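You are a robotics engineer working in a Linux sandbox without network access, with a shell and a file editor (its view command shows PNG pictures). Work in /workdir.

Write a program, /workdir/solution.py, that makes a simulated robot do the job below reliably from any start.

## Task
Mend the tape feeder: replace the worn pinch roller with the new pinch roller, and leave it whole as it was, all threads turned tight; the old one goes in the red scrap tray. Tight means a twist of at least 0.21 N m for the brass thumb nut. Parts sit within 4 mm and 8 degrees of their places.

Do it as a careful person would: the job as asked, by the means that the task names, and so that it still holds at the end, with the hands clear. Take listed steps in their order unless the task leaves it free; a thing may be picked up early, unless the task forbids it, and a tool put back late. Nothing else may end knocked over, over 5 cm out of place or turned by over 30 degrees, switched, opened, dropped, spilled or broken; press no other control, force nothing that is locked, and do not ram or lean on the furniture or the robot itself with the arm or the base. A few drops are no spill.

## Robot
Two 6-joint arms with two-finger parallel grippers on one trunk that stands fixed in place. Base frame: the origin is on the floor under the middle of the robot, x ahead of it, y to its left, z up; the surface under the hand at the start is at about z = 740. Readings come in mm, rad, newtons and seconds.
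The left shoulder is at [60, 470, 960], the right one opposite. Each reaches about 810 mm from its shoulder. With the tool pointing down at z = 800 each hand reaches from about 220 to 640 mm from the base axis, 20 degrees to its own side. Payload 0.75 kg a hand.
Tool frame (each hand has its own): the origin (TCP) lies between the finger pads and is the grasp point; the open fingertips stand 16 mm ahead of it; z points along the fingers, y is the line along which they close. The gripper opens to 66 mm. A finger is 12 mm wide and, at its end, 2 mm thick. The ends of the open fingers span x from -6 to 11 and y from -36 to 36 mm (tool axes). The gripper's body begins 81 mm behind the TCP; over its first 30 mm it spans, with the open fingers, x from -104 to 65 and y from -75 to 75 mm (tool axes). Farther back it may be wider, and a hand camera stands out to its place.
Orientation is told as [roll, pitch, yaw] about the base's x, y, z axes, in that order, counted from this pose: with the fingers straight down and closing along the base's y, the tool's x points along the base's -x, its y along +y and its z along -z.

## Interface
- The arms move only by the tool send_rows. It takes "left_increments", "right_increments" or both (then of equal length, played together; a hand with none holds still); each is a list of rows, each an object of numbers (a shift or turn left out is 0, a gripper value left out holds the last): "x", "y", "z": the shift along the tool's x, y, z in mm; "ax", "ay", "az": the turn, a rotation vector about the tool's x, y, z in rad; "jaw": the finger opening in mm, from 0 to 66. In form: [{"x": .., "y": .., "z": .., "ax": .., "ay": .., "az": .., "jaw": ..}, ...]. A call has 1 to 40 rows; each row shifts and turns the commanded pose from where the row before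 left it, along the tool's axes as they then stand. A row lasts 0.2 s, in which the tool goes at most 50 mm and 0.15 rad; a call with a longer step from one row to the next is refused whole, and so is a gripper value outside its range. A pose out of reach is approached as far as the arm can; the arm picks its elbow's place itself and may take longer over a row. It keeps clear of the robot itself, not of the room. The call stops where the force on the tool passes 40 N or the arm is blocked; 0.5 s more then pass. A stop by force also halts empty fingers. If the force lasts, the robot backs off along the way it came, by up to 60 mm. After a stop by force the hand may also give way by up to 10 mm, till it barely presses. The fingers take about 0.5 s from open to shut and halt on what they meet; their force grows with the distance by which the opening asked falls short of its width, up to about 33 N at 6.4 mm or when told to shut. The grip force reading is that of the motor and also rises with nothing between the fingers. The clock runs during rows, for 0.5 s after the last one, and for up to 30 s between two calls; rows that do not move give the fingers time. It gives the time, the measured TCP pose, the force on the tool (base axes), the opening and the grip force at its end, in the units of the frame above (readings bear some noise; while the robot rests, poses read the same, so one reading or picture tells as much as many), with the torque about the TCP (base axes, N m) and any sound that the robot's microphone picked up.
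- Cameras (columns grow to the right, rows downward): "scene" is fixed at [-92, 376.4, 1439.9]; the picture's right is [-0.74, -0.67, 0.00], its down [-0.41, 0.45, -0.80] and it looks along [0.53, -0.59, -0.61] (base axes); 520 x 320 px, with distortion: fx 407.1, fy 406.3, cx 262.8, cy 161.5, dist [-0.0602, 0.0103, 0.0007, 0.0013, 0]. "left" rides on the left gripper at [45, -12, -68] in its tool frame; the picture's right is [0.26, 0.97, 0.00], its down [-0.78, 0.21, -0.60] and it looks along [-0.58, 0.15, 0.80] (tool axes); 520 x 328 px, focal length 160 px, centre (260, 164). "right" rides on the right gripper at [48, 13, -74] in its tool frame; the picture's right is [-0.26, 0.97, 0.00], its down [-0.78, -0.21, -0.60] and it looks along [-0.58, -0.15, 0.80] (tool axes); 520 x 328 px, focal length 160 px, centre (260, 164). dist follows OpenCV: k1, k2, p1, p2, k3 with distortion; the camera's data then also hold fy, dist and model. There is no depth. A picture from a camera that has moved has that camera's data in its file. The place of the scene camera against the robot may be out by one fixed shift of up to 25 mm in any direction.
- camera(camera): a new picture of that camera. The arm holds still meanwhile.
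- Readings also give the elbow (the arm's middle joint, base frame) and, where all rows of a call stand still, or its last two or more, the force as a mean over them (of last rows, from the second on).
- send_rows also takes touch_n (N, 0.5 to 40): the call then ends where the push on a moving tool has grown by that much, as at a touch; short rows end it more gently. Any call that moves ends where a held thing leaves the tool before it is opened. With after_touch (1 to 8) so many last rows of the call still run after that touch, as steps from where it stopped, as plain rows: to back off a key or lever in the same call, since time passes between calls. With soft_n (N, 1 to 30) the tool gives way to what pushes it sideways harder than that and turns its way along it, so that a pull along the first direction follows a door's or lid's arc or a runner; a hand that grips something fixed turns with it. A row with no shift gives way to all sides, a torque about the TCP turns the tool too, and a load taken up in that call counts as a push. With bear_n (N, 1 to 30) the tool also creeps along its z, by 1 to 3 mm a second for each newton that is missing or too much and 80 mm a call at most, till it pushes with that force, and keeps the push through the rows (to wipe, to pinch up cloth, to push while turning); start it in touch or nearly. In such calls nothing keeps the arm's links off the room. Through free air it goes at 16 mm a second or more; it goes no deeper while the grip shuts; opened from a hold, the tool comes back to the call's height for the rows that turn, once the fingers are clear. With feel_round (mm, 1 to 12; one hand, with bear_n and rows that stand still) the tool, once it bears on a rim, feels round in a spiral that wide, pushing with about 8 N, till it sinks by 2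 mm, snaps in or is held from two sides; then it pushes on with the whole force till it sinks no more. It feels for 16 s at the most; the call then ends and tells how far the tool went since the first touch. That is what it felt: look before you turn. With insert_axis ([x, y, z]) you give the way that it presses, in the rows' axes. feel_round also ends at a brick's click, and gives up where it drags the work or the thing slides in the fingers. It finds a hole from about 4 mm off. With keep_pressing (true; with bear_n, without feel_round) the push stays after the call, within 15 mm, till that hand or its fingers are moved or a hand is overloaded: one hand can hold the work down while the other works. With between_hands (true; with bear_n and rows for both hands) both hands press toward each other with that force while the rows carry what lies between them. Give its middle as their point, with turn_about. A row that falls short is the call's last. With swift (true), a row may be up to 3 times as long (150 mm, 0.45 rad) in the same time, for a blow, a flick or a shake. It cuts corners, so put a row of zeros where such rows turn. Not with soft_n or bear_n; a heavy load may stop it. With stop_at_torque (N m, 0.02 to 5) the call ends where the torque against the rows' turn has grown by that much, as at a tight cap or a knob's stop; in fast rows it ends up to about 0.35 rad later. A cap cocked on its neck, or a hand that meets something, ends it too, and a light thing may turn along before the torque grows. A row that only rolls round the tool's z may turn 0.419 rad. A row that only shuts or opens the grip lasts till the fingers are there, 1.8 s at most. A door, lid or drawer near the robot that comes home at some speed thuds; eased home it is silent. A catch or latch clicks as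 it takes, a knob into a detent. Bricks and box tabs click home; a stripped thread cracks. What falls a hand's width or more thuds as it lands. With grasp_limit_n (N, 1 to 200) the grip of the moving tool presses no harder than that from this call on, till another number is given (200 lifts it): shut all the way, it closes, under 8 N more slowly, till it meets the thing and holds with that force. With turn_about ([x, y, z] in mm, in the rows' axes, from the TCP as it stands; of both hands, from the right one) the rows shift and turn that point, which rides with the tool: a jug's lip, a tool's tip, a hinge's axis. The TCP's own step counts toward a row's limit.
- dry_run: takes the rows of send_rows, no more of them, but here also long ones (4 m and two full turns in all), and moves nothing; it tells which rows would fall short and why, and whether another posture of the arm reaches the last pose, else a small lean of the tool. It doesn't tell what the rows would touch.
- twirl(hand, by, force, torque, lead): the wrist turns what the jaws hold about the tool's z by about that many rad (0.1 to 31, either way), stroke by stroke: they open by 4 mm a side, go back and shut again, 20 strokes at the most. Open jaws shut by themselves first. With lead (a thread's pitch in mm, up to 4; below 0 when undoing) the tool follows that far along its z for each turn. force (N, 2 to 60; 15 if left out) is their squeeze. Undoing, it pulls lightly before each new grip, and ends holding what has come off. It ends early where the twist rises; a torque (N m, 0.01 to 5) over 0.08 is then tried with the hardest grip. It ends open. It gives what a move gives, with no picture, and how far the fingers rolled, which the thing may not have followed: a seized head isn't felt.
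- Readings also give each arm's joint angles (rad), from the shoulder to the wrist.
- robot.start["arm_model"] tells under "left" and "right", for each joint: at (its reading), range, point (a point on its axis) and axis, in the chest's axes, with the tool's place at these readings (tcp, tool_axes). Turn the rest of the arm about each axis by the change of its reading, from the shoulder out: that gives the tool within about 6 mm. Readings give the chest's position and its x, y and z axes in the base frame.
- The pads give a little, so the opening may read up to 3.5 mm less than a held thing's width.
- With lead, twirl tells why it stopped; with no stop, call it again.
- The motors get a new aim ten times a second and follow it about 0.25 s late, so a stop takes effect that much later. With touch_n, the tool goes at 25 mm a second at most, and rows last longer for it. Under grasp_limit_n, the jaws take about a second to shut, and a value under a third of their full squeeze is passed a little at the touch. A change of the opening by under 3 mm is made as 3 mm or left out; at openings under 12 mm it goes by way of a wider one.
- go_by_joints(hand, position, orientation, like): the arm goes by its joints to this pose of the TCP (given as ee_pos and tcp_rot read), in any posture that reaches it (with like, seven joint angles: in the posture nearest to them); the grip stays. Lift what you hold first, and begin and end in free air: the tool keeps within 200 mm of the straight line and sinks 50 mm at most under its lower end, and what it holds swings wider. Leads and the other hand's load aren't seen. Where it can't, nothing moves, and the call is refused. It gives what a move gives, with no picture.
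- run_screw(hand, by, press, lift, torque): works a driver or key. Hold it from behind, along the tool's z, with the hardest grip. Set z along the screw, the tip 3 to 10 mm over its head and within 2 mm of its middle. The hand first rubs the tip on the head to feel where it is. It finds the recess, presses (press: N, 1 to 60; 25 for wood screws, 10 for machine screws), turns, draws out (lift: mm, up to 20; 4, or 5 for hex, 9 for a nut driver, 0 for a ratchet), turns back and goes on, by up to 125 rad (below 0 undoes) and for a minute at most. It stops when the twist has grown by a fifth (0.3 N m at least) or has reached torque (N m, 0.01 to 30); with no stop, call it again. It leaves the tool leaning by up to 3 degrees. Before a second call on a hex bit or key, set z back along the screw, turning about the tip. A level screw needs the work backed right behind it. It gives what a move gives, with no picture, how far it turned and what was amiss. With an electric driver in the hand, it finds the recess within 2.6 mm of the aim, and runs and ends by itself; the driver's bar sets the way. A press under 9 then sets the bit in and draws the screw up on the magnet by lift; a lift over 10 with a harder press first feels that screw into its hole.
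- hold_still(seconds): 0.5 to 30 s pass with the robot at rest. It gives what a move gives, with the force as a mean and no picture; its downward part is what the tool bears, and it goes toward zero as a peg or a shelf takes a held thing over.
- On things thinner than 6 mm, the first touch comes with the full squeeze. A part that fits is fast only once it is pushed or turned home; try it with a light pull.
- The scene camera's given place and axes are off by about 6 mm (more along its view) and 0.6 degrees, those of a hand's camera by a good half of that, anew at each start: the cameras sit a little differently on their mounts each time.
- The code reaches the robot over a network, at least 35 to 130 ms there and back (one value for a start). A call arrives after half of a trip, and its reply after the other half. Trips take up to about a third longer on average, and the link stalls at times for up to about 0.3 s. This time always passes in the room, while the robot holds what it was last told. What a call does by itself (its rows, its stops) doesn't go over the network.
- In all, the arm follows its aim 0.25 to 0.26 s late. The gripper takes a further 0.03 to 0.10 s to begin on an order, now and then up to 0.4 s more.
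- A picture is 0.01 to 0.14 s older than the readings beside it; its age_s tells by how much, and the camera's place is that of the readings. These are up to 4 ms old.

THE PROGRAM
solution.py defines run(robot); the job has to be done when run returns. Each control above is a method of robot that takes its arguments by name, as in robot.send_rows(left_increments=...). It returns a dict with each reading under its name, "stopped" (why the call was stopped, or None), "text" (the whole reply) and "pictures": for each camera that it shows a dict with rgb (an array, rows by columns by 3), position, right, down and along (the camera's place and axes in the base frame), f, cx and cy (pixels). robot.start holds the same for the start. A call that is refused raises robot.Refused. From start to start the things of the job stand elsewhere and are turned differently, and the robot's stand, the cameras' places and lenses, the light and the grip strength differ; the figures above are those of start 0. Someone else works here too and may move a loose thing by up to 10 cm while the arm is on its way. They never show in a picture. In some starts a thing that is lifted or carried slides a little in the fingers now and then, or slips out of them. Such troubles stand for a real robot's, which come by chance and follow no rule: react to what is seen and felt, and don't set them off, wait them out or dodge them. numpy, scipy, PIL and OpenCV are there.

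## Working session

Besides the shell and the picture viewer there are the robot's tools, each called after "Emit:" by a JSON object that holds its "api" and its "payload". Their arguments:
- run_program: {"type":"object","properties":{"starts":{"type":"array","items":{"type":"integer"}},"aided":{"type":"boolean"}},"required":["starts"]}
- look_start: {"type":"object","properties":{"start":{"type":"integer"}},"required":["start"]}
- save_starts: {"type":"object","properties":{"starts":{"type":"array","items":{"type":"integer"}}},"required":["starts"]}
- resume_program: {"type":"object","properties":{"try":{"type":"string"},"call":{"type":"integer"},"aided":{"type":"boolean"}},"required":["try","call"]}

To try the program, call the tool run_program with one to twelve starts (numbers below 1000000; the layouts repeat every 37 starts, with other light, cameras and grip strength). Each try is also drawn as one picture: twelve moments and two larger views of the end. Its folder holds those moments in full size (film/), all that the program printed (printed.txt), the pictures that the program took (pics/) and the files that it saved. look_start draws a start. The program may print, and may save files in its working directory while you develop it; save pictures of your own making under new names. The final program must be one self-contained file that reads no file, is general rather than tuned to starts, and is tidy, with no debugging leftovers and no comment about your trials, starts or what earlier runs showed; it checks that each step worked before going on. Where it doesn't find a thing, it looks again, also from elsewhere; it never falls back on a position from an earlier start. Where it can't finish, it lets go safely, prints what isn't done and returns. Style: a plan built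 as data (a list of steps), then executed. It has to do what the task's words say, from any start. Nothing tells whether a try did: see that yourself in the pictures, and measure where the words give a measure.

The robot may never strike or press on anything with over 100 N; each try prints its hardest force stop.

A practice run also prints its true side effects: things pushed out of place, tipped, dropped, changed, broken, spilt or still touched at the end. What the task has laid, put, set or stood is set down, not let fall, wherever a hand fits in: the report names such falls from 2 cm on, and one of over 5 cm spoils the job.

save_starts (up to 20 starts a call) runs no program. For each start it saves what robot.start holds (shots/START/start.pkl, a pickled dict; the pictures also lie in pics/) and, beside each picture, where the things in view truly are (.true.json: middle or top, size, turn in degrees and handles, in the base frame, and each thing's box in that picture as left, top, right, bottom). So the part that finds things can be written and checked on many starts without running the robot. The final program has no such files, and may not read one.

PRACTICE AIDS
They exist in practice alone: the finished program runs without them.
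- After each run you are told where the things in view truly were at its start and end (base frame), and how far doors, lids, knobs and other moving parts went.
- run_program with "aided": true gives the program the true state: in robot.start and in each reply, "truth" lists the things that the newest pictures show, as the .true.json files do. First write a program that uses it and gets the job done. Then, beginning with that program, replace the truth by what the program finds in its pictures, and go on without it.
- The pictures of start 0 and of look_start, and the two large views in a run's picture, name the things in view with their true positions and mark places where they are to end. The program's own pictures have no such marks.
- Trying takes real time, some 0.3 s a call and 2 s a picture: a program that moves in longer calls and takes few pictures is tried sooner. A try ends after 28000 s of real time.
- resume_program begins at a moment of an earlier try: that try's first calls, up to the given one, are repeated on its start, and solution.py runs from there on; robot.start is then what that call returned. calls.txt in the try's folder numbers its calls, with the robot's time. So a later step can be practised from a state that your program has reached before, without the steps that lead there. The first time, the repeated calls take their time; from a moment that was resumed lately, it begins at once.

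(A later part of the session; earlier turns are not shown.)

View /workdir/runs/003_start0/film.png

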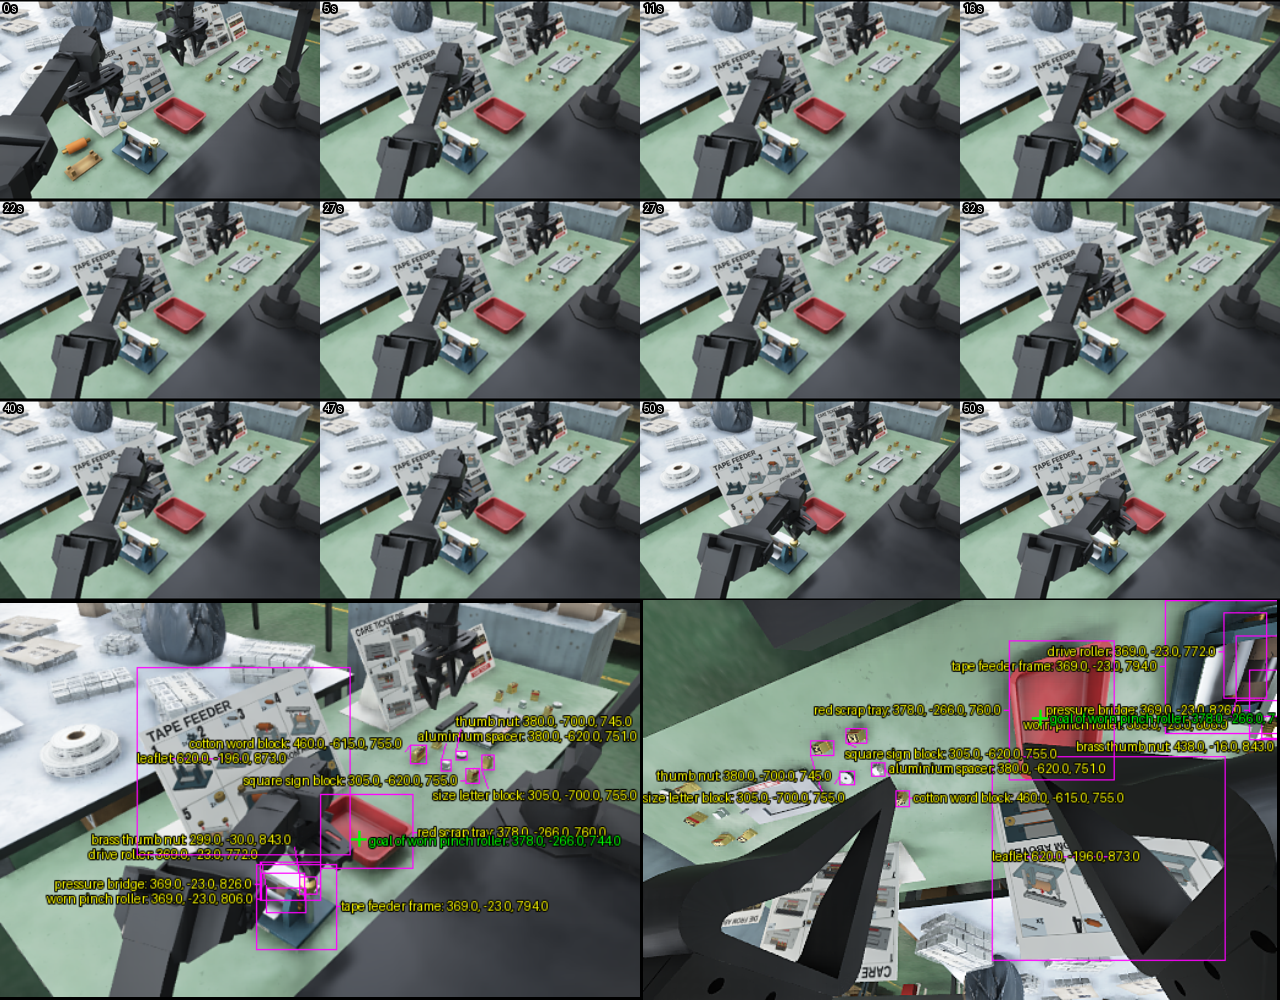

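```bash
cd /workdir; python3 -c "
import pickle,cv2,numpy as np
L=pickle.load(open('runs/003_start0/log.pkl','rb'))
ims=[]
for n,k,r in L:
    if 'left_ee_pos' in r: print(r['t'],str(k.get('left_increments',[0])[0])[:12].ljust(12),r['left_joint angles'],r['left_ee_pos'],r['left_elbow'])
    elif 'left' in r['pictures']: ims.append(r['pictures']['left']['rgb'][:,:,::-1])
cv2.imwrite('v/a.png',np.vstack([np.hstack(ims[i*3:i*3+3]) for i in range(3)]))
"
```

```text
0.0 0            [0.897, 0.257, 0.0, 1.243, 0.0, 1.653, 0.897] [328.5, 133.2, 1057.0] [142.9, 365.9, 1235.1]
2.2 0            [0.897, 0.257, 0.0, 1.241, 0.0, 1.655, 0.897] [328.5, 133.1, 1057.3] [143.1, 365.0, 1235.1]
4.3 {'x': -5.892 [1.004, 1.012, 0.0, 0.243, 0.0, 1.869, 0.998] [368.7, -14.4, 962.1] [214.2, 229.1, 1069.0]
5.2 {}           [1.004, 1.023, 0.0, 0.232, 0.0, 1.88, 0.998] [368.2, -14.0, 959.1] [214.1, 228.0, 1066.2]
6.0 {}           [1.004, 1.023, 0.0, 0.23, 0.0, 1.88, 0.998] [368.1, -14.0, 959.2] [214.1, 228.0, 1064.8]
6.7 {'x': 1}     [1.005, 1.025, 0.0, 0.227, -0.002, 1.883, 1.0] [367.7, -14.4, 959.1] [214.0, 227.1, 1065.2]
7.5 {'x': 1}     [1.007, 1.049, 0.0, 0.234, -0.002, 1.881, 1.002] [366.6, -14.0, 943.4] [215.0, 225.1, 1058.0]
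8.3 {'x': 1}     [1.009, 1.035, 0.0, 0.291, -0.002, 1.854, 1.004] [365.0, -13.8, 935.1] [214.0, 226.0, 1062.1]
9.1 {'x': 1}     [1.009, 1.0, 0.0, 0.361, -0.002, 1.819, 1.005] [364.0, -13.0, 934.6] [212.0, 229.1, 1072.0]
9.8 {'x': 1}     [1.012, 0.988, 0.0, 0.384, -0.002, 1.808, 1.007] [362.5, -13.1, 935.3] [209.9, 230.0, 1075.0]
10.6 {'x': -1}    [1.012, 0.995, 0.0, 0.363, -0.002, 1.817, 1.007] [362.9, -14.0, 937.4] [210.9, 229.0, 1074.2]
11.4 {'x': -1}    [1.012, 0.995, 0.0, 0.36, -0.002, 1.819, 1.007] [363.0, -13.9, 938.0] [210.9, 229.0, 1074.2]
12.2 {'x': -1}    [1.012, 1.004, 0.0, 0.312, -0.002, 1.841, 1.007] [363.6, -14.9, 946.4] [211.0, 228.1, 1070.9]
12.9 {'x': -1}    [1.012, 1.005, 0.0, 0.304, -0.002, 1.847, 1.005] [363.6, -14.7, 948.6] [211.0, 227.8, 1070.0]
13.7 {'x': -1}    [1.011, 1.009, 0.0, 0.258, -0.002, 1.868, 1.005] [364.7, -15.4, 959.0] [211.9, 228.1, 1069.0]
14.5 {'x': 5}     [1.011, 0.995, 0.0, 0.38, -0.002, 1.812, 1.005] [362.8, -12.4, 932.3] [210.9, 229.0, 1072.9]
15.3 {'x': -5}    [1.011, 1.009, 0.0, 0.288, -0.002, 1.852, 1.004] [364.7, -15.2, 950.9] [211.9, 227.9, 1070.0]
16.1 {'y': 1}     [1.011, 1.005, 0.0, 0.267, -0.002, 1.864, 1.004] [365.0, -14.9, 958.7] [211.9, 227.9, 1070.0]
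16.8 {'y': 1}     [1.009, 1.002, 0.0, 0.326, -0.002, 1.838, 1.002] [365.0, -13.0, 943.5] [212.1, 228.9, 1070.8]
17.6 {'y': 1}     [1.009, 0.991, 0.0, 0.377, -0.002, 1.812, 1.002] [364.6, -11.9, 935.2] [211.1, 230.0, 1075.0]
18.4 {'y': 1}     [1.007, 0.983, 0.0, 0.393, -0.002, 1.805, 1.002] [364.2, -11.4, 935.7] [211.0, 231.0, 1077.0]
19.2 {'y': 1}     [1.005, 0.972, 0.0, 0.414, -0.002, 1.794, 0.998] [365.0, -9.8, 935.9] [211.1, 232.0, 1080.0]
20.0 {'y': -1}    [1.005, 0.972, 0.0, 0.41, -0.002, 1.796, 0.998] [365.1, -9.8, 936.2] [211.1, 232.0, 1080.0]
20.8 {'y': -1}    [1.005, 0.974, 0.0, 0.407, -0.002, 1.798, 0.998] [365.3, -10.4, 936.5] [210.9, 232.1, 1079.0]
21.5 {'y': -1}    [1.005, 0.983, 0.0, 0.363, -0.002, 1.817, 0.998] [366.5, -12.0, 944.5] [211.1, 231.1, 1077.2]
22.3 {'y': -1}    [1.005, 0.993, 0.0, 0.307, -0.002, 1.845, 0.998] [367.1, -13.2, 954.3] [212.1, 229.9, 1074.0]
23.1 {'y': -1}    [1.005, 0.995, 0.0, 0.3, -0.002, 1.848, 0.998] [367.2, -12.9, 956.1] [212.1, 229.9, 1074.0]
23.9 {'y': 5}     [1.005, 0.969, 0.0, 0.431, -0.002, 1.787, 0.998] [364.5, -9.1, 933.1] [210.9, 233.1, 1081.1]
24.6 {'y': -5}    [1.005, 0.998, 0.0, 0.276, -0.002, 1.855, 0.998] [367.6, -14.0, 960.9] [212.1, 230.0, 1073.0]
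25.4 {'z': 1}     [1.005, 1.002, 0.0, 0.274, -0.002, 1.859, 0.998] [367.2, -13.8, 958.8] [213.0, 229.8, 1072.1]
26.2 {'z': 1}     [1.005, 1.004, 0.0, 0.274, -0.002, 1.859, 0.998] [367.5, -13.8, 958.3] [213.1, 229.0, 1071.0]
27.1 {'z': 1}     [1.005, 0.997, 0.0, 0.339, -0.002, 1.824, 0.998] [366.9, -13.0, 943.0] [211.9, 230.1, 1073.0]
27.8 {'z': 1}     [1.005, 0.995, 0.0, 0.342, -0.002, 1.822, 1.0] [367.0, -13.2, 943.1] [211.9, 230.1, 1073.0]
28.6 {'z': 1}     [1.005, 0.995, 0.0, 0.344, -0.002, 1.82, 1.0] [367.0, -13.3, 943.1] [211.9, 230.1, 1073.0]
29.4 {'z': -1}    [1.005, 0.995, 0.0, 0.344, -0.002, 1.82, 1.0] [367.0, -13.3, 943.1] [212.1, 230.1, 1074.2]
30.2 {'z': -1}    [1.005, 1.0, 0.0, 0.328, -0.002, 1.827, 1.0] [367.2, -13.8, 944.3] [211.9, 229.8, 1072.1]
30.9 {'z': -1}    [1.005, 1.0, 0.0, 0.323, -0.002, 1.833, 1.0] [366.7, -13.3, 945.3] [211.9, 229.8, 1072.1]
31.7 {'z': -1}    [1.005, 1.0, 0.0, 0.323, -0.002, 1.834, 1.0] [366.6, -13.1, 945.6] [212.0, 228.8, 1072.1]
32.5 {'z': -1}    [1.005, 1.004, 0.0, 0.271, -0.002, 1.862, 1.0] [367.2, -14.0, 959.4] [211.9, 228.9, 1071.1]
33.3 {'z': 5}     [1.007, 1.0, 0.0, 0.33, -0.002, 1.826, 1.0] [367.1, -14.1, 943.9] [212.0, 229.7, 1071.9]
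34.0 {'z': -5}    [1.007, 1.007, 0.0, 0.288, -0.002, 1.854, 1.0] [366.9, -13.6, 951.5] [213.1, 229.0, 1070.1]
35.0 {'x': -1.104 [1.007, 1.007, 0.0, 0.365, -0.002, 1.758, 1.012] [371.0, -21.9, 929.8] [212.0, 229.0, 1070.0]
36.3 {'x': 24.146 [1.126, 0.846, 0.0, 0.913, -0.002, 1.429, 1.122] [296.6, -25.9, 858.3] [174.1, 232.2, 1114.1]
39.6 {'x': -5.477 [1.014, 0.967, 0.0, 0.389, 0.005, 1.735, -0.482] [367.6, -26.6, 946.4] [208.0, 232.0, 1082.1]
41.1 {'x': 1.1509 [1.117, 0.85, 0.0, 0.892, 0.002, 1.445, -0.386] [301.1, -25.7, 862.3] [176.0, 232.1, 1113.0]
47.1 {'x': 0.0199 [1.018, 0.941, 0.0, 0.449, 0.007, 1.707, 2.517] [364.9, -25.1, 942.8] [205.9, 234.1, 1087.9]
48.4 {'x': 2.4488 [1.121, 0.848, 0.0, 0.89, 0.0, 1.445, 2.623] [300.1, -26.7, 864.4] [174.9, 231.9, 1114.1]
49.5 {'jaw': 30}  [1.121, 0.845, 0.0, 0.895, -0.002, 1.44, 2.623] [300.8, -26.5, 864.2] [174.9, 231.9, 1114.1]
50.3 {'jaw': 0}   [1.121, 0.836, 0.0, 0.904, -0.002, 1.435, 2.625] [300.2, -26.3, 866.2] [174.0, 233.0, 1117.1]
```

View /workdir/v/a.png

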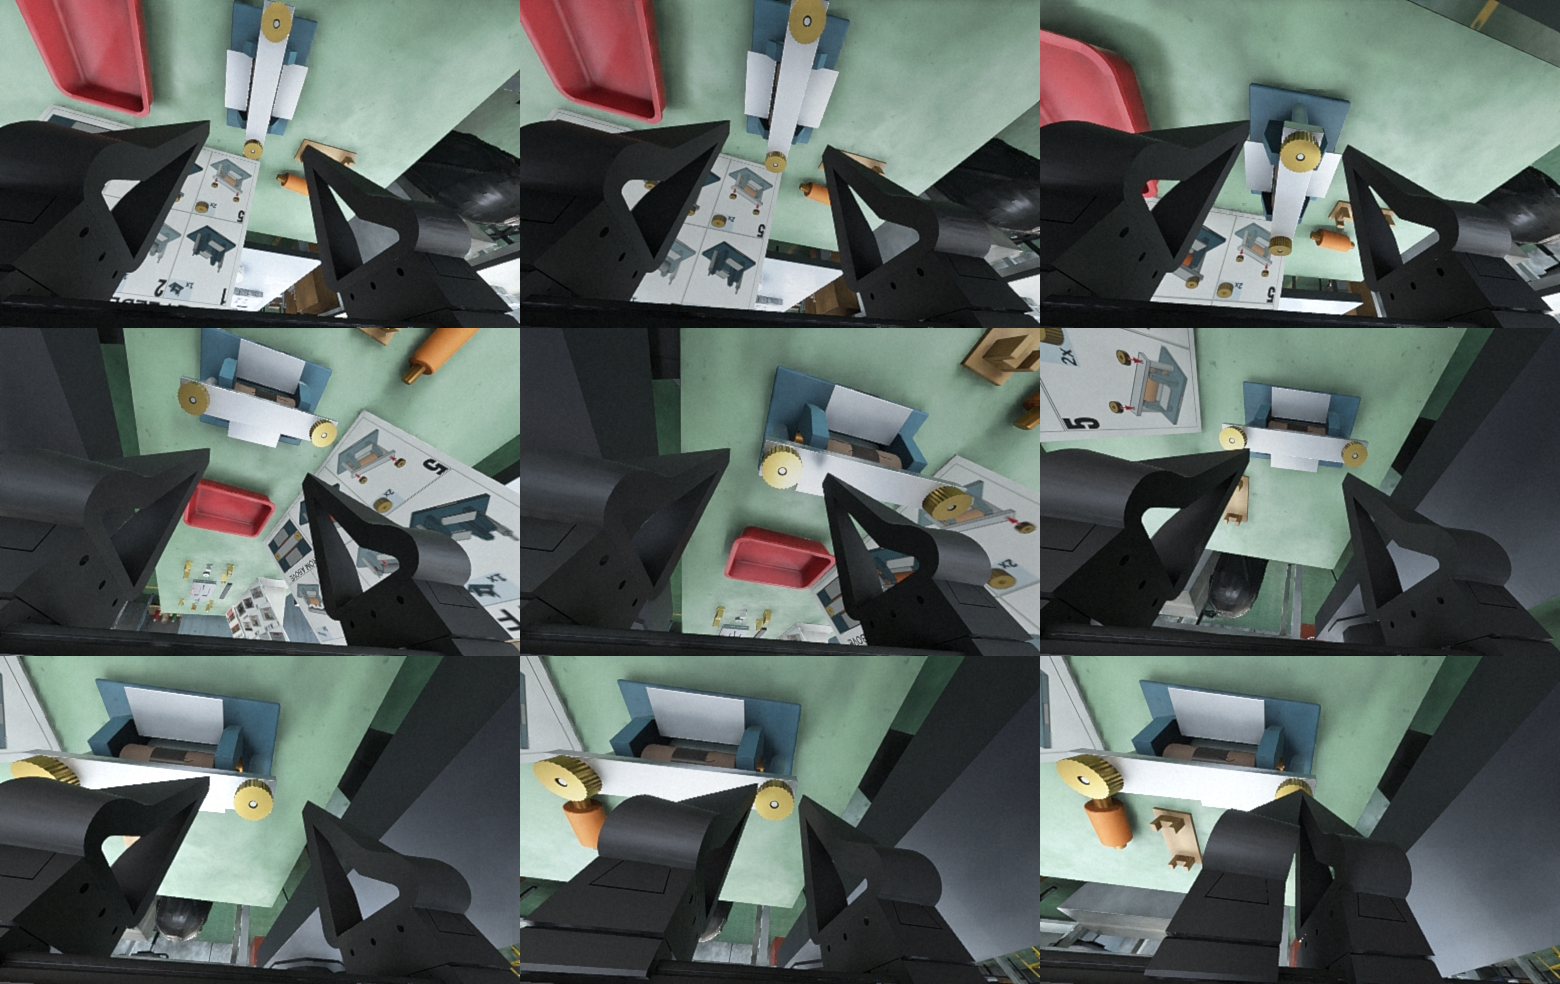

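```bash
cd /workdir; cat > dev/layouts.py <<'EOF'
import json,numpy as np
def layout(s):
    T={}
    for c in ['scene','left','right']:
        for t in json.load(open(f'/workdir/shots/{s%37}/pics/000_{c}.true.json'))['things']:
            if 'centre' in t: T[t['name']]=t
    return T
if __name__=='__main__':
  for s in range(37):
    T=layout(s)
    f=T['tape feeder frame'];c=np.array(f['centre'][:2]);a=np.radians(f['yaw']);u=np.array([np.cos(a),np.sin(a)])
    D=lambda p:'%3d/%3d'%(np.hypot(p[0]-60,p[1]-470),np.hypot(p[0]-60,p[1]+470))
    m=lambda p:min(np.hypot(p[0]-60,p[1]-470),np.hypot(p[0]-60,p[1]+470))
    print(s,'nutA',D(c-70*u),'mid',D(c),'nutB',D(c+70*u),'new',D(T['new pinch roller']['centre']),'tray',D(T['red scrap tray']['centre']) if 'red scrap tray' in T else '-', ' worst nut %d mid %d new %d'%(max(m(c-70*u),m(c+70*u)),m(c),m(T['new pinch roller']['centre'])))
EOF
python3 dev/layouts.py; python3 -c "
import cv2,numpy as np
a=[cv2.resize(cv2.imread(f'runs/003_start0/pics/{n}_left.png')[y:y+170,x:x+260],None,fx=3.2,fy=3.2,interpolation=cv2.INTER_CUBIC) for n,x,y in [('051',130,70),('054',130,0),('056',220,30),('063',20,10)]]
cv2.imwrite('v/a.png',np.vstack([np.hstack(a[:2]),np.hstack(a[2:])]))"
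```

```text
0 nutA 616/590 mid 581/543 nutB 553/501 new 611/774 tray 801/377  worst nut 590 mid 543 new 611
1 nutA 626/541 mid 696/519 nutB 766/507 new 636/801 tray 932/417  worst nut 541 mid 519 new 636
2 nutA 484/660 mid 539/600 nutB 597/543 new 358/819 tray 826/519  worst nut 543 mid 539 new 358
3 nutA 564/602 mid 619/544 nutB 676/489 new 420/673 tray 887/431  worst nut 564 mid 544 new 420
4 nutA 491/738 mid 543/684 nutB 598/632 new 758/666 tray 825/524  worst nut 598 mid 543 new 666
5 nutA 424/738 mid 479/681 nutB 537/627 new 488/964 tray 826/519  worst nut 537 mid 479 new 488
6 nutA 342/767 mid 408/722 nutB 475/681 new 535/789 tray 745/574  worst nut 475 mid 408 new 535
7 nutA 600/575 mid 665/534 nutB 731/499 new 401/634 tray 932/417  worst nut 575 mid 534 new 401
8 nutA 497/663 mid 567/644 nutB 637/632 new 296/853 tray 757/504  worst nut 632 mid 567 new 296
9 nutA 548/600 mid 615/558 nutB 681/522 new 419/679 tray 843/451  worst nut 548 mid 558 new 419
10 nutA 675/629 mid 677/560 nutB 685/490 new 472/658 tray 980/514  worst nut 629 mid 560 new 472
11 nutA 637/477 mid 699/422 nutB 762/373 new 397/709 tray 932/417  worst nut 477 mid 422 new 397
12 nutA 491/675 mid 477/616 nutB 473/561 new 674/644 tray 680/438  worst nut 491 mid 477 new 644
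13 nutA 504/762 mid 551/706 nutB 602/653 new 434/625 tray 745/574  worst nut 602 mid 551 new 434
14 nutA 611/571 mid 653/505 nutB 699/441 new 566/845 tray 827/399  worst nut 571 mid 505 new 566
15 nutA 513/614 mid 566/551 nutB 622/489 new 459/666 tray 887/431  worst nut 513 mid 551 new 459
16 nutA 493/601 mid 555/543 nutB 618/487 new 546/850 tray 843/451  worst nut 493 mid 543 new 546
17 nutA 383/704 mid 446/649 nutB 511/596 new 577/697 tray 685/520  worst nut 511 mid 446 new 577
18 nutA 511/615 mid 562/550 nutB 616/487 new 669/633 tray 887/431  worst nut 511 mid 550 new 633
19 nutA 243/791 mid 303/727 nutB 366/665 new 287/889 tray 616/757  worst nut 366 mid 303 new 287
20 nutA 659/595 mid 694/530 nutB 735/467 new 457/679 tray 999/457  worst nut 595 mid 530 new 457
21 nutA 429/610 mid 499/577 nutB 568/551 new 653/635 tray 730/439  worst nut 551 mid 499 new 635
22 nutA 439/661 mid 488/594 nutB 542/528 new 635/717 tray 745/464  worst nut 528 mid 488 new 635
23 nutA 638/477 mid 693/415 nutB 750/356 new 619/747 tray 932/417  worst nut 477 mid 415 new 619
24 nutA 543/824 mid 520/757 nutB 506/691 new 341/941 tray -  worst nut 543 mid 520 new 341
25 nutA 467/624 mid 536/603 nutB 605/591 new 337/760 tray 843/451  worst nut 591 mid 536 new 337
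26 nutA 615/534 mid 668/474 nutB 724/416 new 606/632 tray 932/417  worst nut 534 mid 474 new 606
27 nutA 492/544 mid 537/563 nutB 588/590 new 375/720 tray 757/504  worst nut 588 mid 537 new 375
28 nutA 571/585 mid 603/516 nutB 641/446 new 697/692 tray 849/362  worst nut 571 mid 516 new 692
29 nutA 412/675 mid 479/628 nutB 547/586 new 361/878 tray 826/519  worst nut 547 mid 479 new 361
30 nutA 592/641 mid 565/585 nutB 546/532 new 415/671 tray 843/451  worst nut 592 mid 565 new 415
31 nutA 631/486 mid 701/466 nutB 771/457 new 632/690 tray 932/417  worst nut 486 mid 466 new 632
32 nutA 468/879 mid 507/824 nutB 551/772 new 304/883 tray 668/639  worst nut 551 mid 507 new 304
33 nutA 592/555 mid 662/545 nutB 731/544 new 460/714 tray 980/514  worst nut 555 mid 545 new 460
34 nutA 716/442 mid 751/373 nutB 790/305 new 469/727 tray 1023/405  worst nut 442 mid 373 new 469
35 nutA 636/470 mid 691/492 nutB 748/523 new 533/935 tray 911/479  worst nut 523 mid 492 new 533
36 nutA 599/510 mid 652/535 nutB 709/568 new 403/781 tray 932/417  worst nut 568 mid 535 new 403
```

View /workdir/v/a.png

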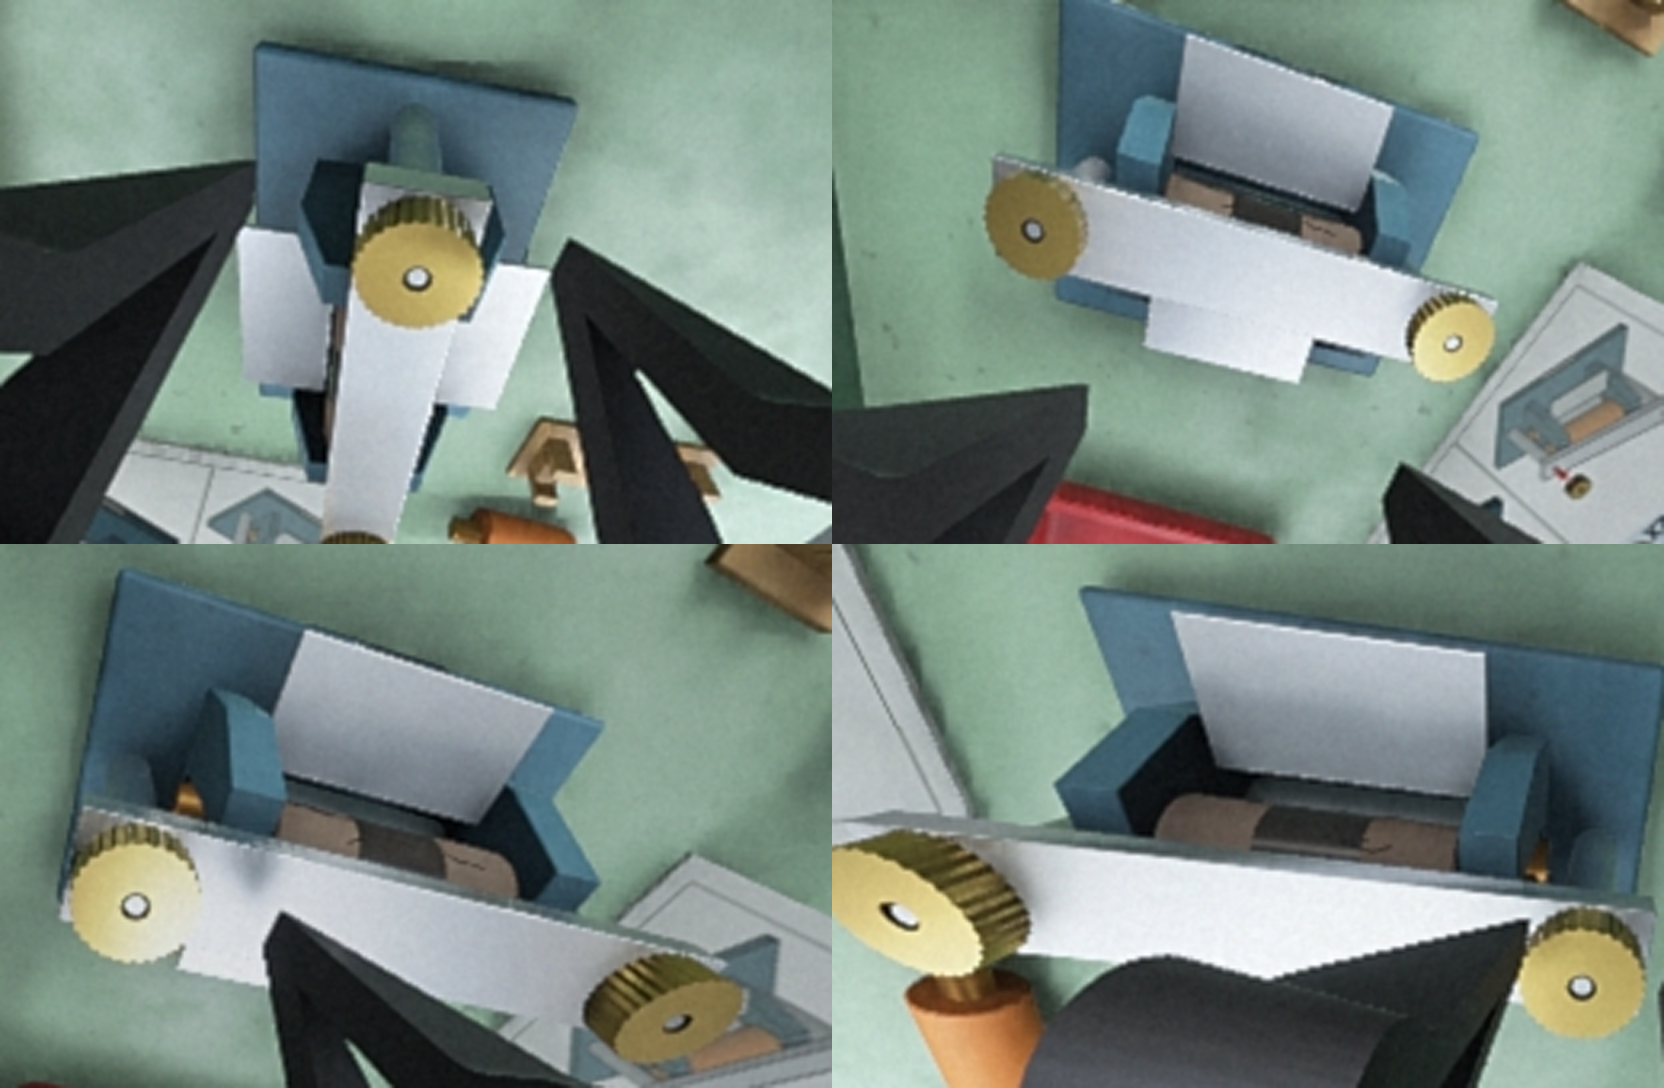

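```bash
cd /workdir; cat > dev/kin.py <<'EOF'
import numpy as np, pickle, time, cv2
from scipy.spatial.transform import Rotation as Rot
R0=np.diag([-1.,1,-1])
def rmat(rpy): return Rot.from_euler('xyz',rpy).as_matrix()@R0
def rpy_of(R): return Rot.from_matrix(R@R0).as_euler('xyz')
def pose(r,h): return np.array(r[h+'_ee_pos'],float), rmat(r[h+'_tcp_rot'])
def Rz(a): c,s=np.cos(a),np.sin(a); return np.array([[c,-s,0],[s,c,0],[0,0,1.]])
def Ry(a): c,s=np.cos(a),np.sin(a); return np.array([[c,0,s],[0,1.,0],[-s,0,c]])
def Rx(a): c,s=np.cos(a),np.sin(a); return np.array([[1.,0,0],[0,c,-s],[0,s,c]])
SG={'right':1,'left':-1}
LA,LB,LF,LT=60.,300.,300.,199.8
def fk(h,q):
    s=SG[h]; A=Rz(s*q[0]); B=A@Ry(q[1]+q[2]); R=B@Rz(s*q[3])@Ry(q[4])@Rz(s*q[5])
    p=np.array([60,-470*s,960.])+A@Ry(q[1])@[LA,0,LB]+B[:,2]*LF+R[:,2]*LT
    return p,R
def ik(h,p,R,q6=0.):
    s=SG[h]; w=p-R[:,2]*LT-np.array([60,-470*s,960.])
    q1=np.arctan2(w[1],w[0]); r=np.hypot(w[0],w[1]); d=np.hypot(r,w[2]); L=np.hypot(LA,LB); o=np.arctan2(LA,LB)
    c=np.clip((d*d-L*L-LF*LF)/(2*L*LF),-1,1); e=np.arccos(c)
    q2=np.arctan2(r,w[2])-np.arctan2(LF*np.sin(e),L+LF*np.cos(e))-o; q3=e+o
    M=(Rz(q1)@Ry(q2+q3)).T@R
    q5=np.arccos(np.clip(M[2,2],-1,1)); a=np.arctan2(M[1,2],M[0,2]); b=np.arctan2(M[2,1],-M[2,0])*s
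    b=q6+(b-q6+np.pi)%(2*np.pi)-np.pi
    return np.array([s*q1,q2,q3,s*a,q5,b])
def joints(r,h): return np.delete(np.array(r[h+'_joint angles']),2)
def jac(h,q):
    p,R=fk(h,q); J=np.zeros((6,6))
    for i in range(6):
        d=np.zeros(6); d[i]=1e-6; p2,R2=fk(h,q+d)
        J[:3,i]=(p2-p)/1e-6; J[3:,i]=Rot.from_matrix(R2@R.T).as_rotvec()/1e-6
    return J
EOF
cat > dev/base0.py <<'EOF'
LOG=[]
def rows_between(p0,Ra,p1,Rb,step=30,astep=0.12,jaw=None,n=1):
    rv=Rot.from_matrix(Ra.T@Rb).as_rotvec(); d=p1-p0
    n=int(max(n,np.ceil(np.linalg.norm(d)/step),np.ceil(np.linalg.norm(rv)/astep)))
    rows=[];R=Ra
    for i in range(n):
        t=R.T@d/n; a=rv/n
        row=dict(x=t[0],y=t[1],z=t[2],ax=a[0],ay=a[1],az=a[2]); row={k:float(v) for k,v in row.items()}
        if jaw is not None: row['jaw']=jaw
        rows.append(row); R=R@Rot.from_rotvec(a).as_matrix()
    return rows
class W:
    def __init__(s,robot):
        s.robot=robot; s.r=robot.start; s.cmd={h:pose(s.r,h) for h in SG}; LOG.append(('start',{},robot.start,dict(s.cmd)))
    def call(s,name,**k):
        r=getattr(s.robot,name)(**k); LOG.append((name,k,r,dict(s.cmd)))
        if 'left_ee_pos' in r: s.r=r
        return r
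    def save(s): pickle.dump(LOG,open('log.pkl','wb'))
    def show(s,tag,h):
        r=s.r; q=joints(r,h); lag=ik(h,*s.cmd[h],q[5])-ik(h,*pose(r,h),q[5])
        print(tag,r['t'],r[h+'_ee_pos'],r[h+'_tcp_rot'],'lag',np.round(lag*1000).astype(int),'F',r[h+'_wrist_force'],r[h+'_ft_torque'],'op',r[h+'_opening'],r[h+'_grasp_force'],r['stopped'] or '')
    def to(s,h,p,R,tag='to',jaw=None,step=30,n=1,still=0,**k):
        p=np.array(p,float)
        if np.ndim(R)==1: R=rmat(R)
        rows=rows_between(*s.cmd[h],p,R,jaw=jaw,step=step,n=n)+[{}]*still; s.cmd[h]=(p,R)
        r=s.call('send_rows',**{h+'_increments':rows},**k); s.show('%s %s'%(tag,np.round(p,1)),h); return r
    def pic(s,h): return s.call('camera',camera=h)['pictures'][h]
EOF
python3 - <<'EOF'
import sys; sys.path.insert(0,'dev')
from kin import *
L=pickle.load(open('runs/003_start0/log.pkl','rb'))
for n,k,r in L[::5]:
    if 'left_ee_pos' in r:
      for h in SG:
        p,R=fk(h,joints(r,h)); pp,RR=pose(r,h); print(h,np.round(p-pp,1),np.round(Rot.from_matrix(R@RR.T).as_rotvec(),4),np.round(ik(h,pp,RR)-joints(r,h),4))
EOF
cat dev/kin.py dev/base0.py > solution.py; cat >> solution.py <<'EOF'
def run(robot):
    w=W(robot)
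    try:
        h='right'
        w.to('left',[300,300,1050],[0,0,0])
        w.to(h,[353,-165,960],[0,0,0]); w.pic(h)
        print(w.call('dry_run',right_increments=[{'x':-400}])['text'])
        print(w.call('dry_run',right_increments=[{'x':-4}])['text'])
        for j in range(6):
            st=[0.004,0.008,0.008,0.008,0.008,0.008][j]
            for d in [1]*5+[-1]*8+[1]*3:
                q=ik(h,*w.cmd[h]); q[j]+=d*st
                w.to(h,*fk(h,q),tag='j%d %+d'%(j,d),still=2)
            w.pic(h)
        for i in range(2):
            w.call('hold_still',seconds=5); w.show('hold',h)
        for yaw in (0,0.8,1.57,2.4,3.1,1.57,0,-0.8,-1.57):
            w.to(h,np.array([353,-165,920])+Rz(yaw)@[25,0,0],[0,0,yaw]); w.pic(h)
        w.to(h,[353,-165,960],[0,0,0])
        w.cmd[h]=(np.array([380,-200,950.]),rmat([0,0,0.3]))
        r=w.call('go_by_joints',hand=h,position=[380,-200,950],orientation=[0,0,0.3]); w.show('gbj',h); print(r['text'])
        w.to(h,*w.cmd[h],still=2)
        w.cmd[h]=(np.array([380,-200,952.]),rmat([0,0,0.3]))
        r=w.call('go_by_joints',hand=h,position=[380,-200,952],orientation=[0,0,0.3]); w.show('gbj',h)
        w.to(h,*w.cmd[h],still=2)
        w.to(h,[353,-165,960],[0,0,0])
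        for yaw,t in ((0,0.5),(0,0.9),(0,-0.4),(1.57,0.5),(1.57,0.9)):
            R=Rz(yaw)@Ry(-t)@R0
            w.to(h,np.array([353,-165,830])-R[:,2]*(110 if yaw==0 else 140),R); w.pic(h)
    finally: w.save()
EOF
```

```text
right [ 0.3  0.3 -0.3] [-0.0004  0.0011  0.001 ] [ 0.0003 -0.002   0.0014 -0.0005 -0.0004  0.0012]
left [ 0.6 -0.2 -0.7] [-0.0001  0.0001  0.    ] [ 0.0008 -0.0018  0.0004 -0.0001  0.0014  0.0008]
right [0.2 0.2 0.2] [-0.001   0.0008  0.0017] [-0.0011 -0.0016  0.0021  0.0008 -0.0016  0.0005]
left [ 0.1 -0.3 -0.2] [-0.0022  0.0004 -0.001 ] [ 0.0004  0.0158 -0.0326 -0.0016  0.0185  0.0009]
right [ 0.6 -0.1  0.4] [-0.0007  0.0019  0.0017] [ 0.0009 -0.003   0.0038  0.0002 -0.0029  0.0025]
left [-0.   0.1 -0.7] [ 0.0025  0.0009 -0.0003] [-0.0002 -0.0051  0.0076  0.0006 -0.0051  0.0003]
right [ 0.1  0.  -0.1] [-0.0007  0.0019  0.0017] [-0.0002 -0.0016  0.001   0.0002 -0.0014  0.0015]
left [ 0.1 -0.3 -0. ] [ 0.0005 -0.0001 -0.0004] [-0.0002 -0.0155  0.0309  0.0004 -0.0157  0.0003]
right [ 0.2  0.1 -0.1] [-0.0007  0.0019  0.0017] [-0.0004 -0.002   0.0014  0.0002 -0.0013  0.0012]
left [-0.6 -0.3 -0.3] [ 0.0004  0.001  -0.0012] [-0.001  -0.001   0.0009 -0.0007 -0.0009  0.0001]
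right [0.1 0.1 0.2] [-0.0002  0.0019  0.0017] [ 0.0001 -0.0017  0.0021 -0.0003 -0.0023  0.0018]
left [-0.   0.1 -1. ] [ 0.0021  0.001  -0.0015] [-0.     -0.0024  0.0015  0.0003 -0.0013  0.0015]
right [0.2 0.2 0.1] [-0.0012  0.002   0.0017] [-0.0009 -0.0023  0.0023  0.0006 -0.0022  0.0008]
left [ 0.5 -0.1 -0.4] [-0.0005 -0.0002 -0.0014] [ 0.0008 -0.0054  0.0094 -0.0001 -0.0034  0.0022]
right [0.5 0.1 0.3] [-0.0001 -0.0009  0.0017] [-0.0002 -0.0012  0.002   0.0003  0.      0.0015]
left [ 0.4 -0.  -0.9] [-0.0003  0.0008  0.0005] [ 0.0008 -0.001  -0.0012 -0.0008  0.002   0.0001]
right [0.1 0.  0. ] [-0.0006  0.001   0.0017] [-0.0002 -0.0013  0.0011  0.0003 -0.001   0.0015]
left [-0.4 -0.3 -0.5] [ 0.0012  0.0011 -0.0015] [-0.0007 -0.0052  0.0084 -0.0003 -0.0048  0.0007]
right [-0.   0.2  0.1] [0.0001 0.0007 0.0016] [-0.0007 -0.0006  0.0007 -0.0003 -0.0007  0.001 ]
left [-0.6 -0.8 -0.2] [-0.0022  0.0007 -0.0025] [-0.001  -0.     -0.0008 -0.0018  0.0023  0.0013]
```

Emit:
{"api": "run_program", "payload": {"starts": [11], "aided": true}}

```text
start 11: the program ran to its end; ended at 172 s after 143 calls; force stops 0; side effects: none; picture: runs/004_start11/film.png
truly, at the start (base frame, mm): tape feeder frame middle [353.0, -165.0, 794.0], turned -92.0 degrees; drive roller middle [353.0, -165.0, 772.0], turned -92.0 degrees; new pinch roller middle [336.0, 184.0, 758.0], turned -26.0 degrees; pressure bridge middle [353.0, -165.0, 826.0], turned -92.0 degrees; brass thumb nut middle [355.0, -95.0, 843.0], turned -92.0 degrees; brass thumb nut middle [351.0, -235.0, 843.0], turned -92.0 degrees; worn pinch roller middle [353.0, -165.0, 806.0], turned -92.0 degrees; red scrap tray top [465.0, -370.0, 744.0], turned -90.0 degrees; roller rest middle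 [475.0, 150.0, 755.0], turned -90.0 degrees; leaflet middle [702.0, 19.0, 873.0], turned -82.0 degrees; red scrap tray middle [465.0, -370.0, 760.0], turned -90.0 degrees
truly, at the end (base frame, mm): tape feeder frame middle [353.0, -165.0, 794.0], turned -92.0 degrees; drive roller middle [353.0, -165.0, 772.0], turned -92.0 degrees; new pinch roller middle [336.0, 184.0, 758.0], turned -26.0 degrees; pressure bridge middle [353.0, -165.0, 826.0], turned -92.0 degrees; brass thumb nut middle [355.0, -95.0, 843.0], turned -92.0 degrees; brass thumb nut middle [351.0, -235.0, 843.0], turned -92.0 degrees; worn pinch roller middle [353.0, -165.0, 806.0], turned -92.0 degrees; red scrap tray top [465.0, -370.0, 744.0], turned -90.0 degrees; red scrap tray middle [465.0, -370.0, 760.0], turned -90.0 degrees; roller rest middle [475.0, 150.0, 755.0], turned -90.0 degrees; cotton word block middle [460.0, -615.0, 755.0], turned -84.0 degrees
2, -0.016, -1.569] lag [  0 -25   2   4   3   0] F [6.7, 6.4, -0.1] [-0.12, 0.23, 0.0] op 66.1 0.1 
to [ 353. -165.  960.] 154.9 [353.2, -166.6, 954.6] [-0.014, 0.007, -0.007] lag [  1 -11  -3   5  -1  -7] F [-2.3, -4.4, -3.4] [0.17, -0.11, -0.01] op 66.1 0.0 
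gbj 156.0 [378.8, -198.9, 945.0] [-0.011, 0.014, 0.297] lag [ -6 -15   5   5  -7 -10] F [2.7, 2.8, 3.0] [-0.14, 0.24, -0.04] op 66.1 0.1 
t: 156.0
left_ee_pos: [298.3, 302.0, 1051.2]
left_tcp_rot: [-0.011, -0.004, 0.003]
left_wrist_force: [2.7, -2.2, 1.7]
left_ft_torque: [0.13, 0.09, 0.03]
left_opening: 66.1
left_grasp_force: 0.0
left_joint angles: [0.609, -0.229, 0.0, 1.848, 0.007, 1.513, 0.611]
left_elbow: [52.1, 476.1, 1265.9]
right_ee_pos: [378.8, -198.9, 945.0]
right_tcp_rot: [-0.011, 0.014, 0.297]
right_wrist_force: [2.7, 2.8, 3.0]
right_ft_torque: [-0.14, 0.24, -0.04]
right_opening: 66.1
right_grasp_force: 0.1
right_joint angles: [0.707, 0.264, 0.0, 1.611, -0.003, 1.285, 0.41]
right_elbow: [162.9, -382.0, 1234.0]
chest position: [-0.1, -0.1, 960.0]
chest axes: [[1.0, 0.0, 0.0], [0.0, 1.0, 0.0], [0.0, 0.0, 1.0]]
to [ 380. -200.  950.] 157.2 [378.8, -199.2, 944.7] [-0.011, 0.014, 0.297] lag [ -5 -15   3   5  -6 -10] F [2.3, 2.8, 2.7] [-0.13, 0.16, -0.01] op 66.1 0.1 
gbj 158.0 [378.9, -199.4, 944.6] [-0.011, 0.015, 0.297] lag [ -5 -17  -1   4   0  -9] F [0.1, -0.1, 0.6] [0.08, 0.0, -0.05] op 66.1 0.1 
to [ 380. -200.  952.] 159.2 [378.9, -199.3, 944.5] [-0.011, 0.015, 0.297] lag [ -5 -17  -1   4   0  -9] F [-0.2, 1.6, 1.3] [0.07, 0.0, -0.03] op 66.1 0.1 
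to [ 353. -165.  960.] 160.4 [352.0, -167.7, 951.7] [-0.014, 0.012, 0.006] lag [  2 -11 -13   1   5   8] F [-4.9, -4.2, -3.2] [0.19, -0.12, -0.02] op 66.1 0.1 
to [ 300.3 -165.   926.5] 162.1 [299.7, -167.3, 913.7] [-0.039, -0.478, 0.014] lag [  3 -34   3 -10  -7   8] F [3.8, 7.1, -0.5] [-0.16, 0.03, -0.15] op 66.1 0.0 
to [ 266.8 -165.   898.4] 163.5 [266.7, -164.0, 897.3] [0.011, -0.883, -0.012] lag [  6   2   5 -16  13  10] F [1.3, 1.3, 3.5] [0.09, 0.17, 0.11] op 66.1 0.1 
to [ 395.8 -165.   931.3] 166.4 [393.4, -167.3, 925.1] [-0.012, 0.403, -0.011] lag [ -1   2 -26   5  16  -5] F [-8.0, -6.6, -1.2] [0.03, -0.16, 0.01] op 66.1 0.1 
to [ 352.9 -232.1  952.9] 170.1 [351.5, -232.6, 940.8] [0.035, -0.478, 1.554] lag [ -4 -31   0  10  -3 -10] F [6.8, 3.5, 0.4] [-0.07, 0.16, 0.09] op 66.1 0.0 
to [ 352.9 -274.7  917. ] 171.5 [353.3, -275.5, 916.3] [-0.014, -0.883, 1.587] lag [-4  4  3 17 10 -7] F [0.9, 1.0, 2.5] [-0.16, -0.08, -0.09] op 66.1 0.0
```

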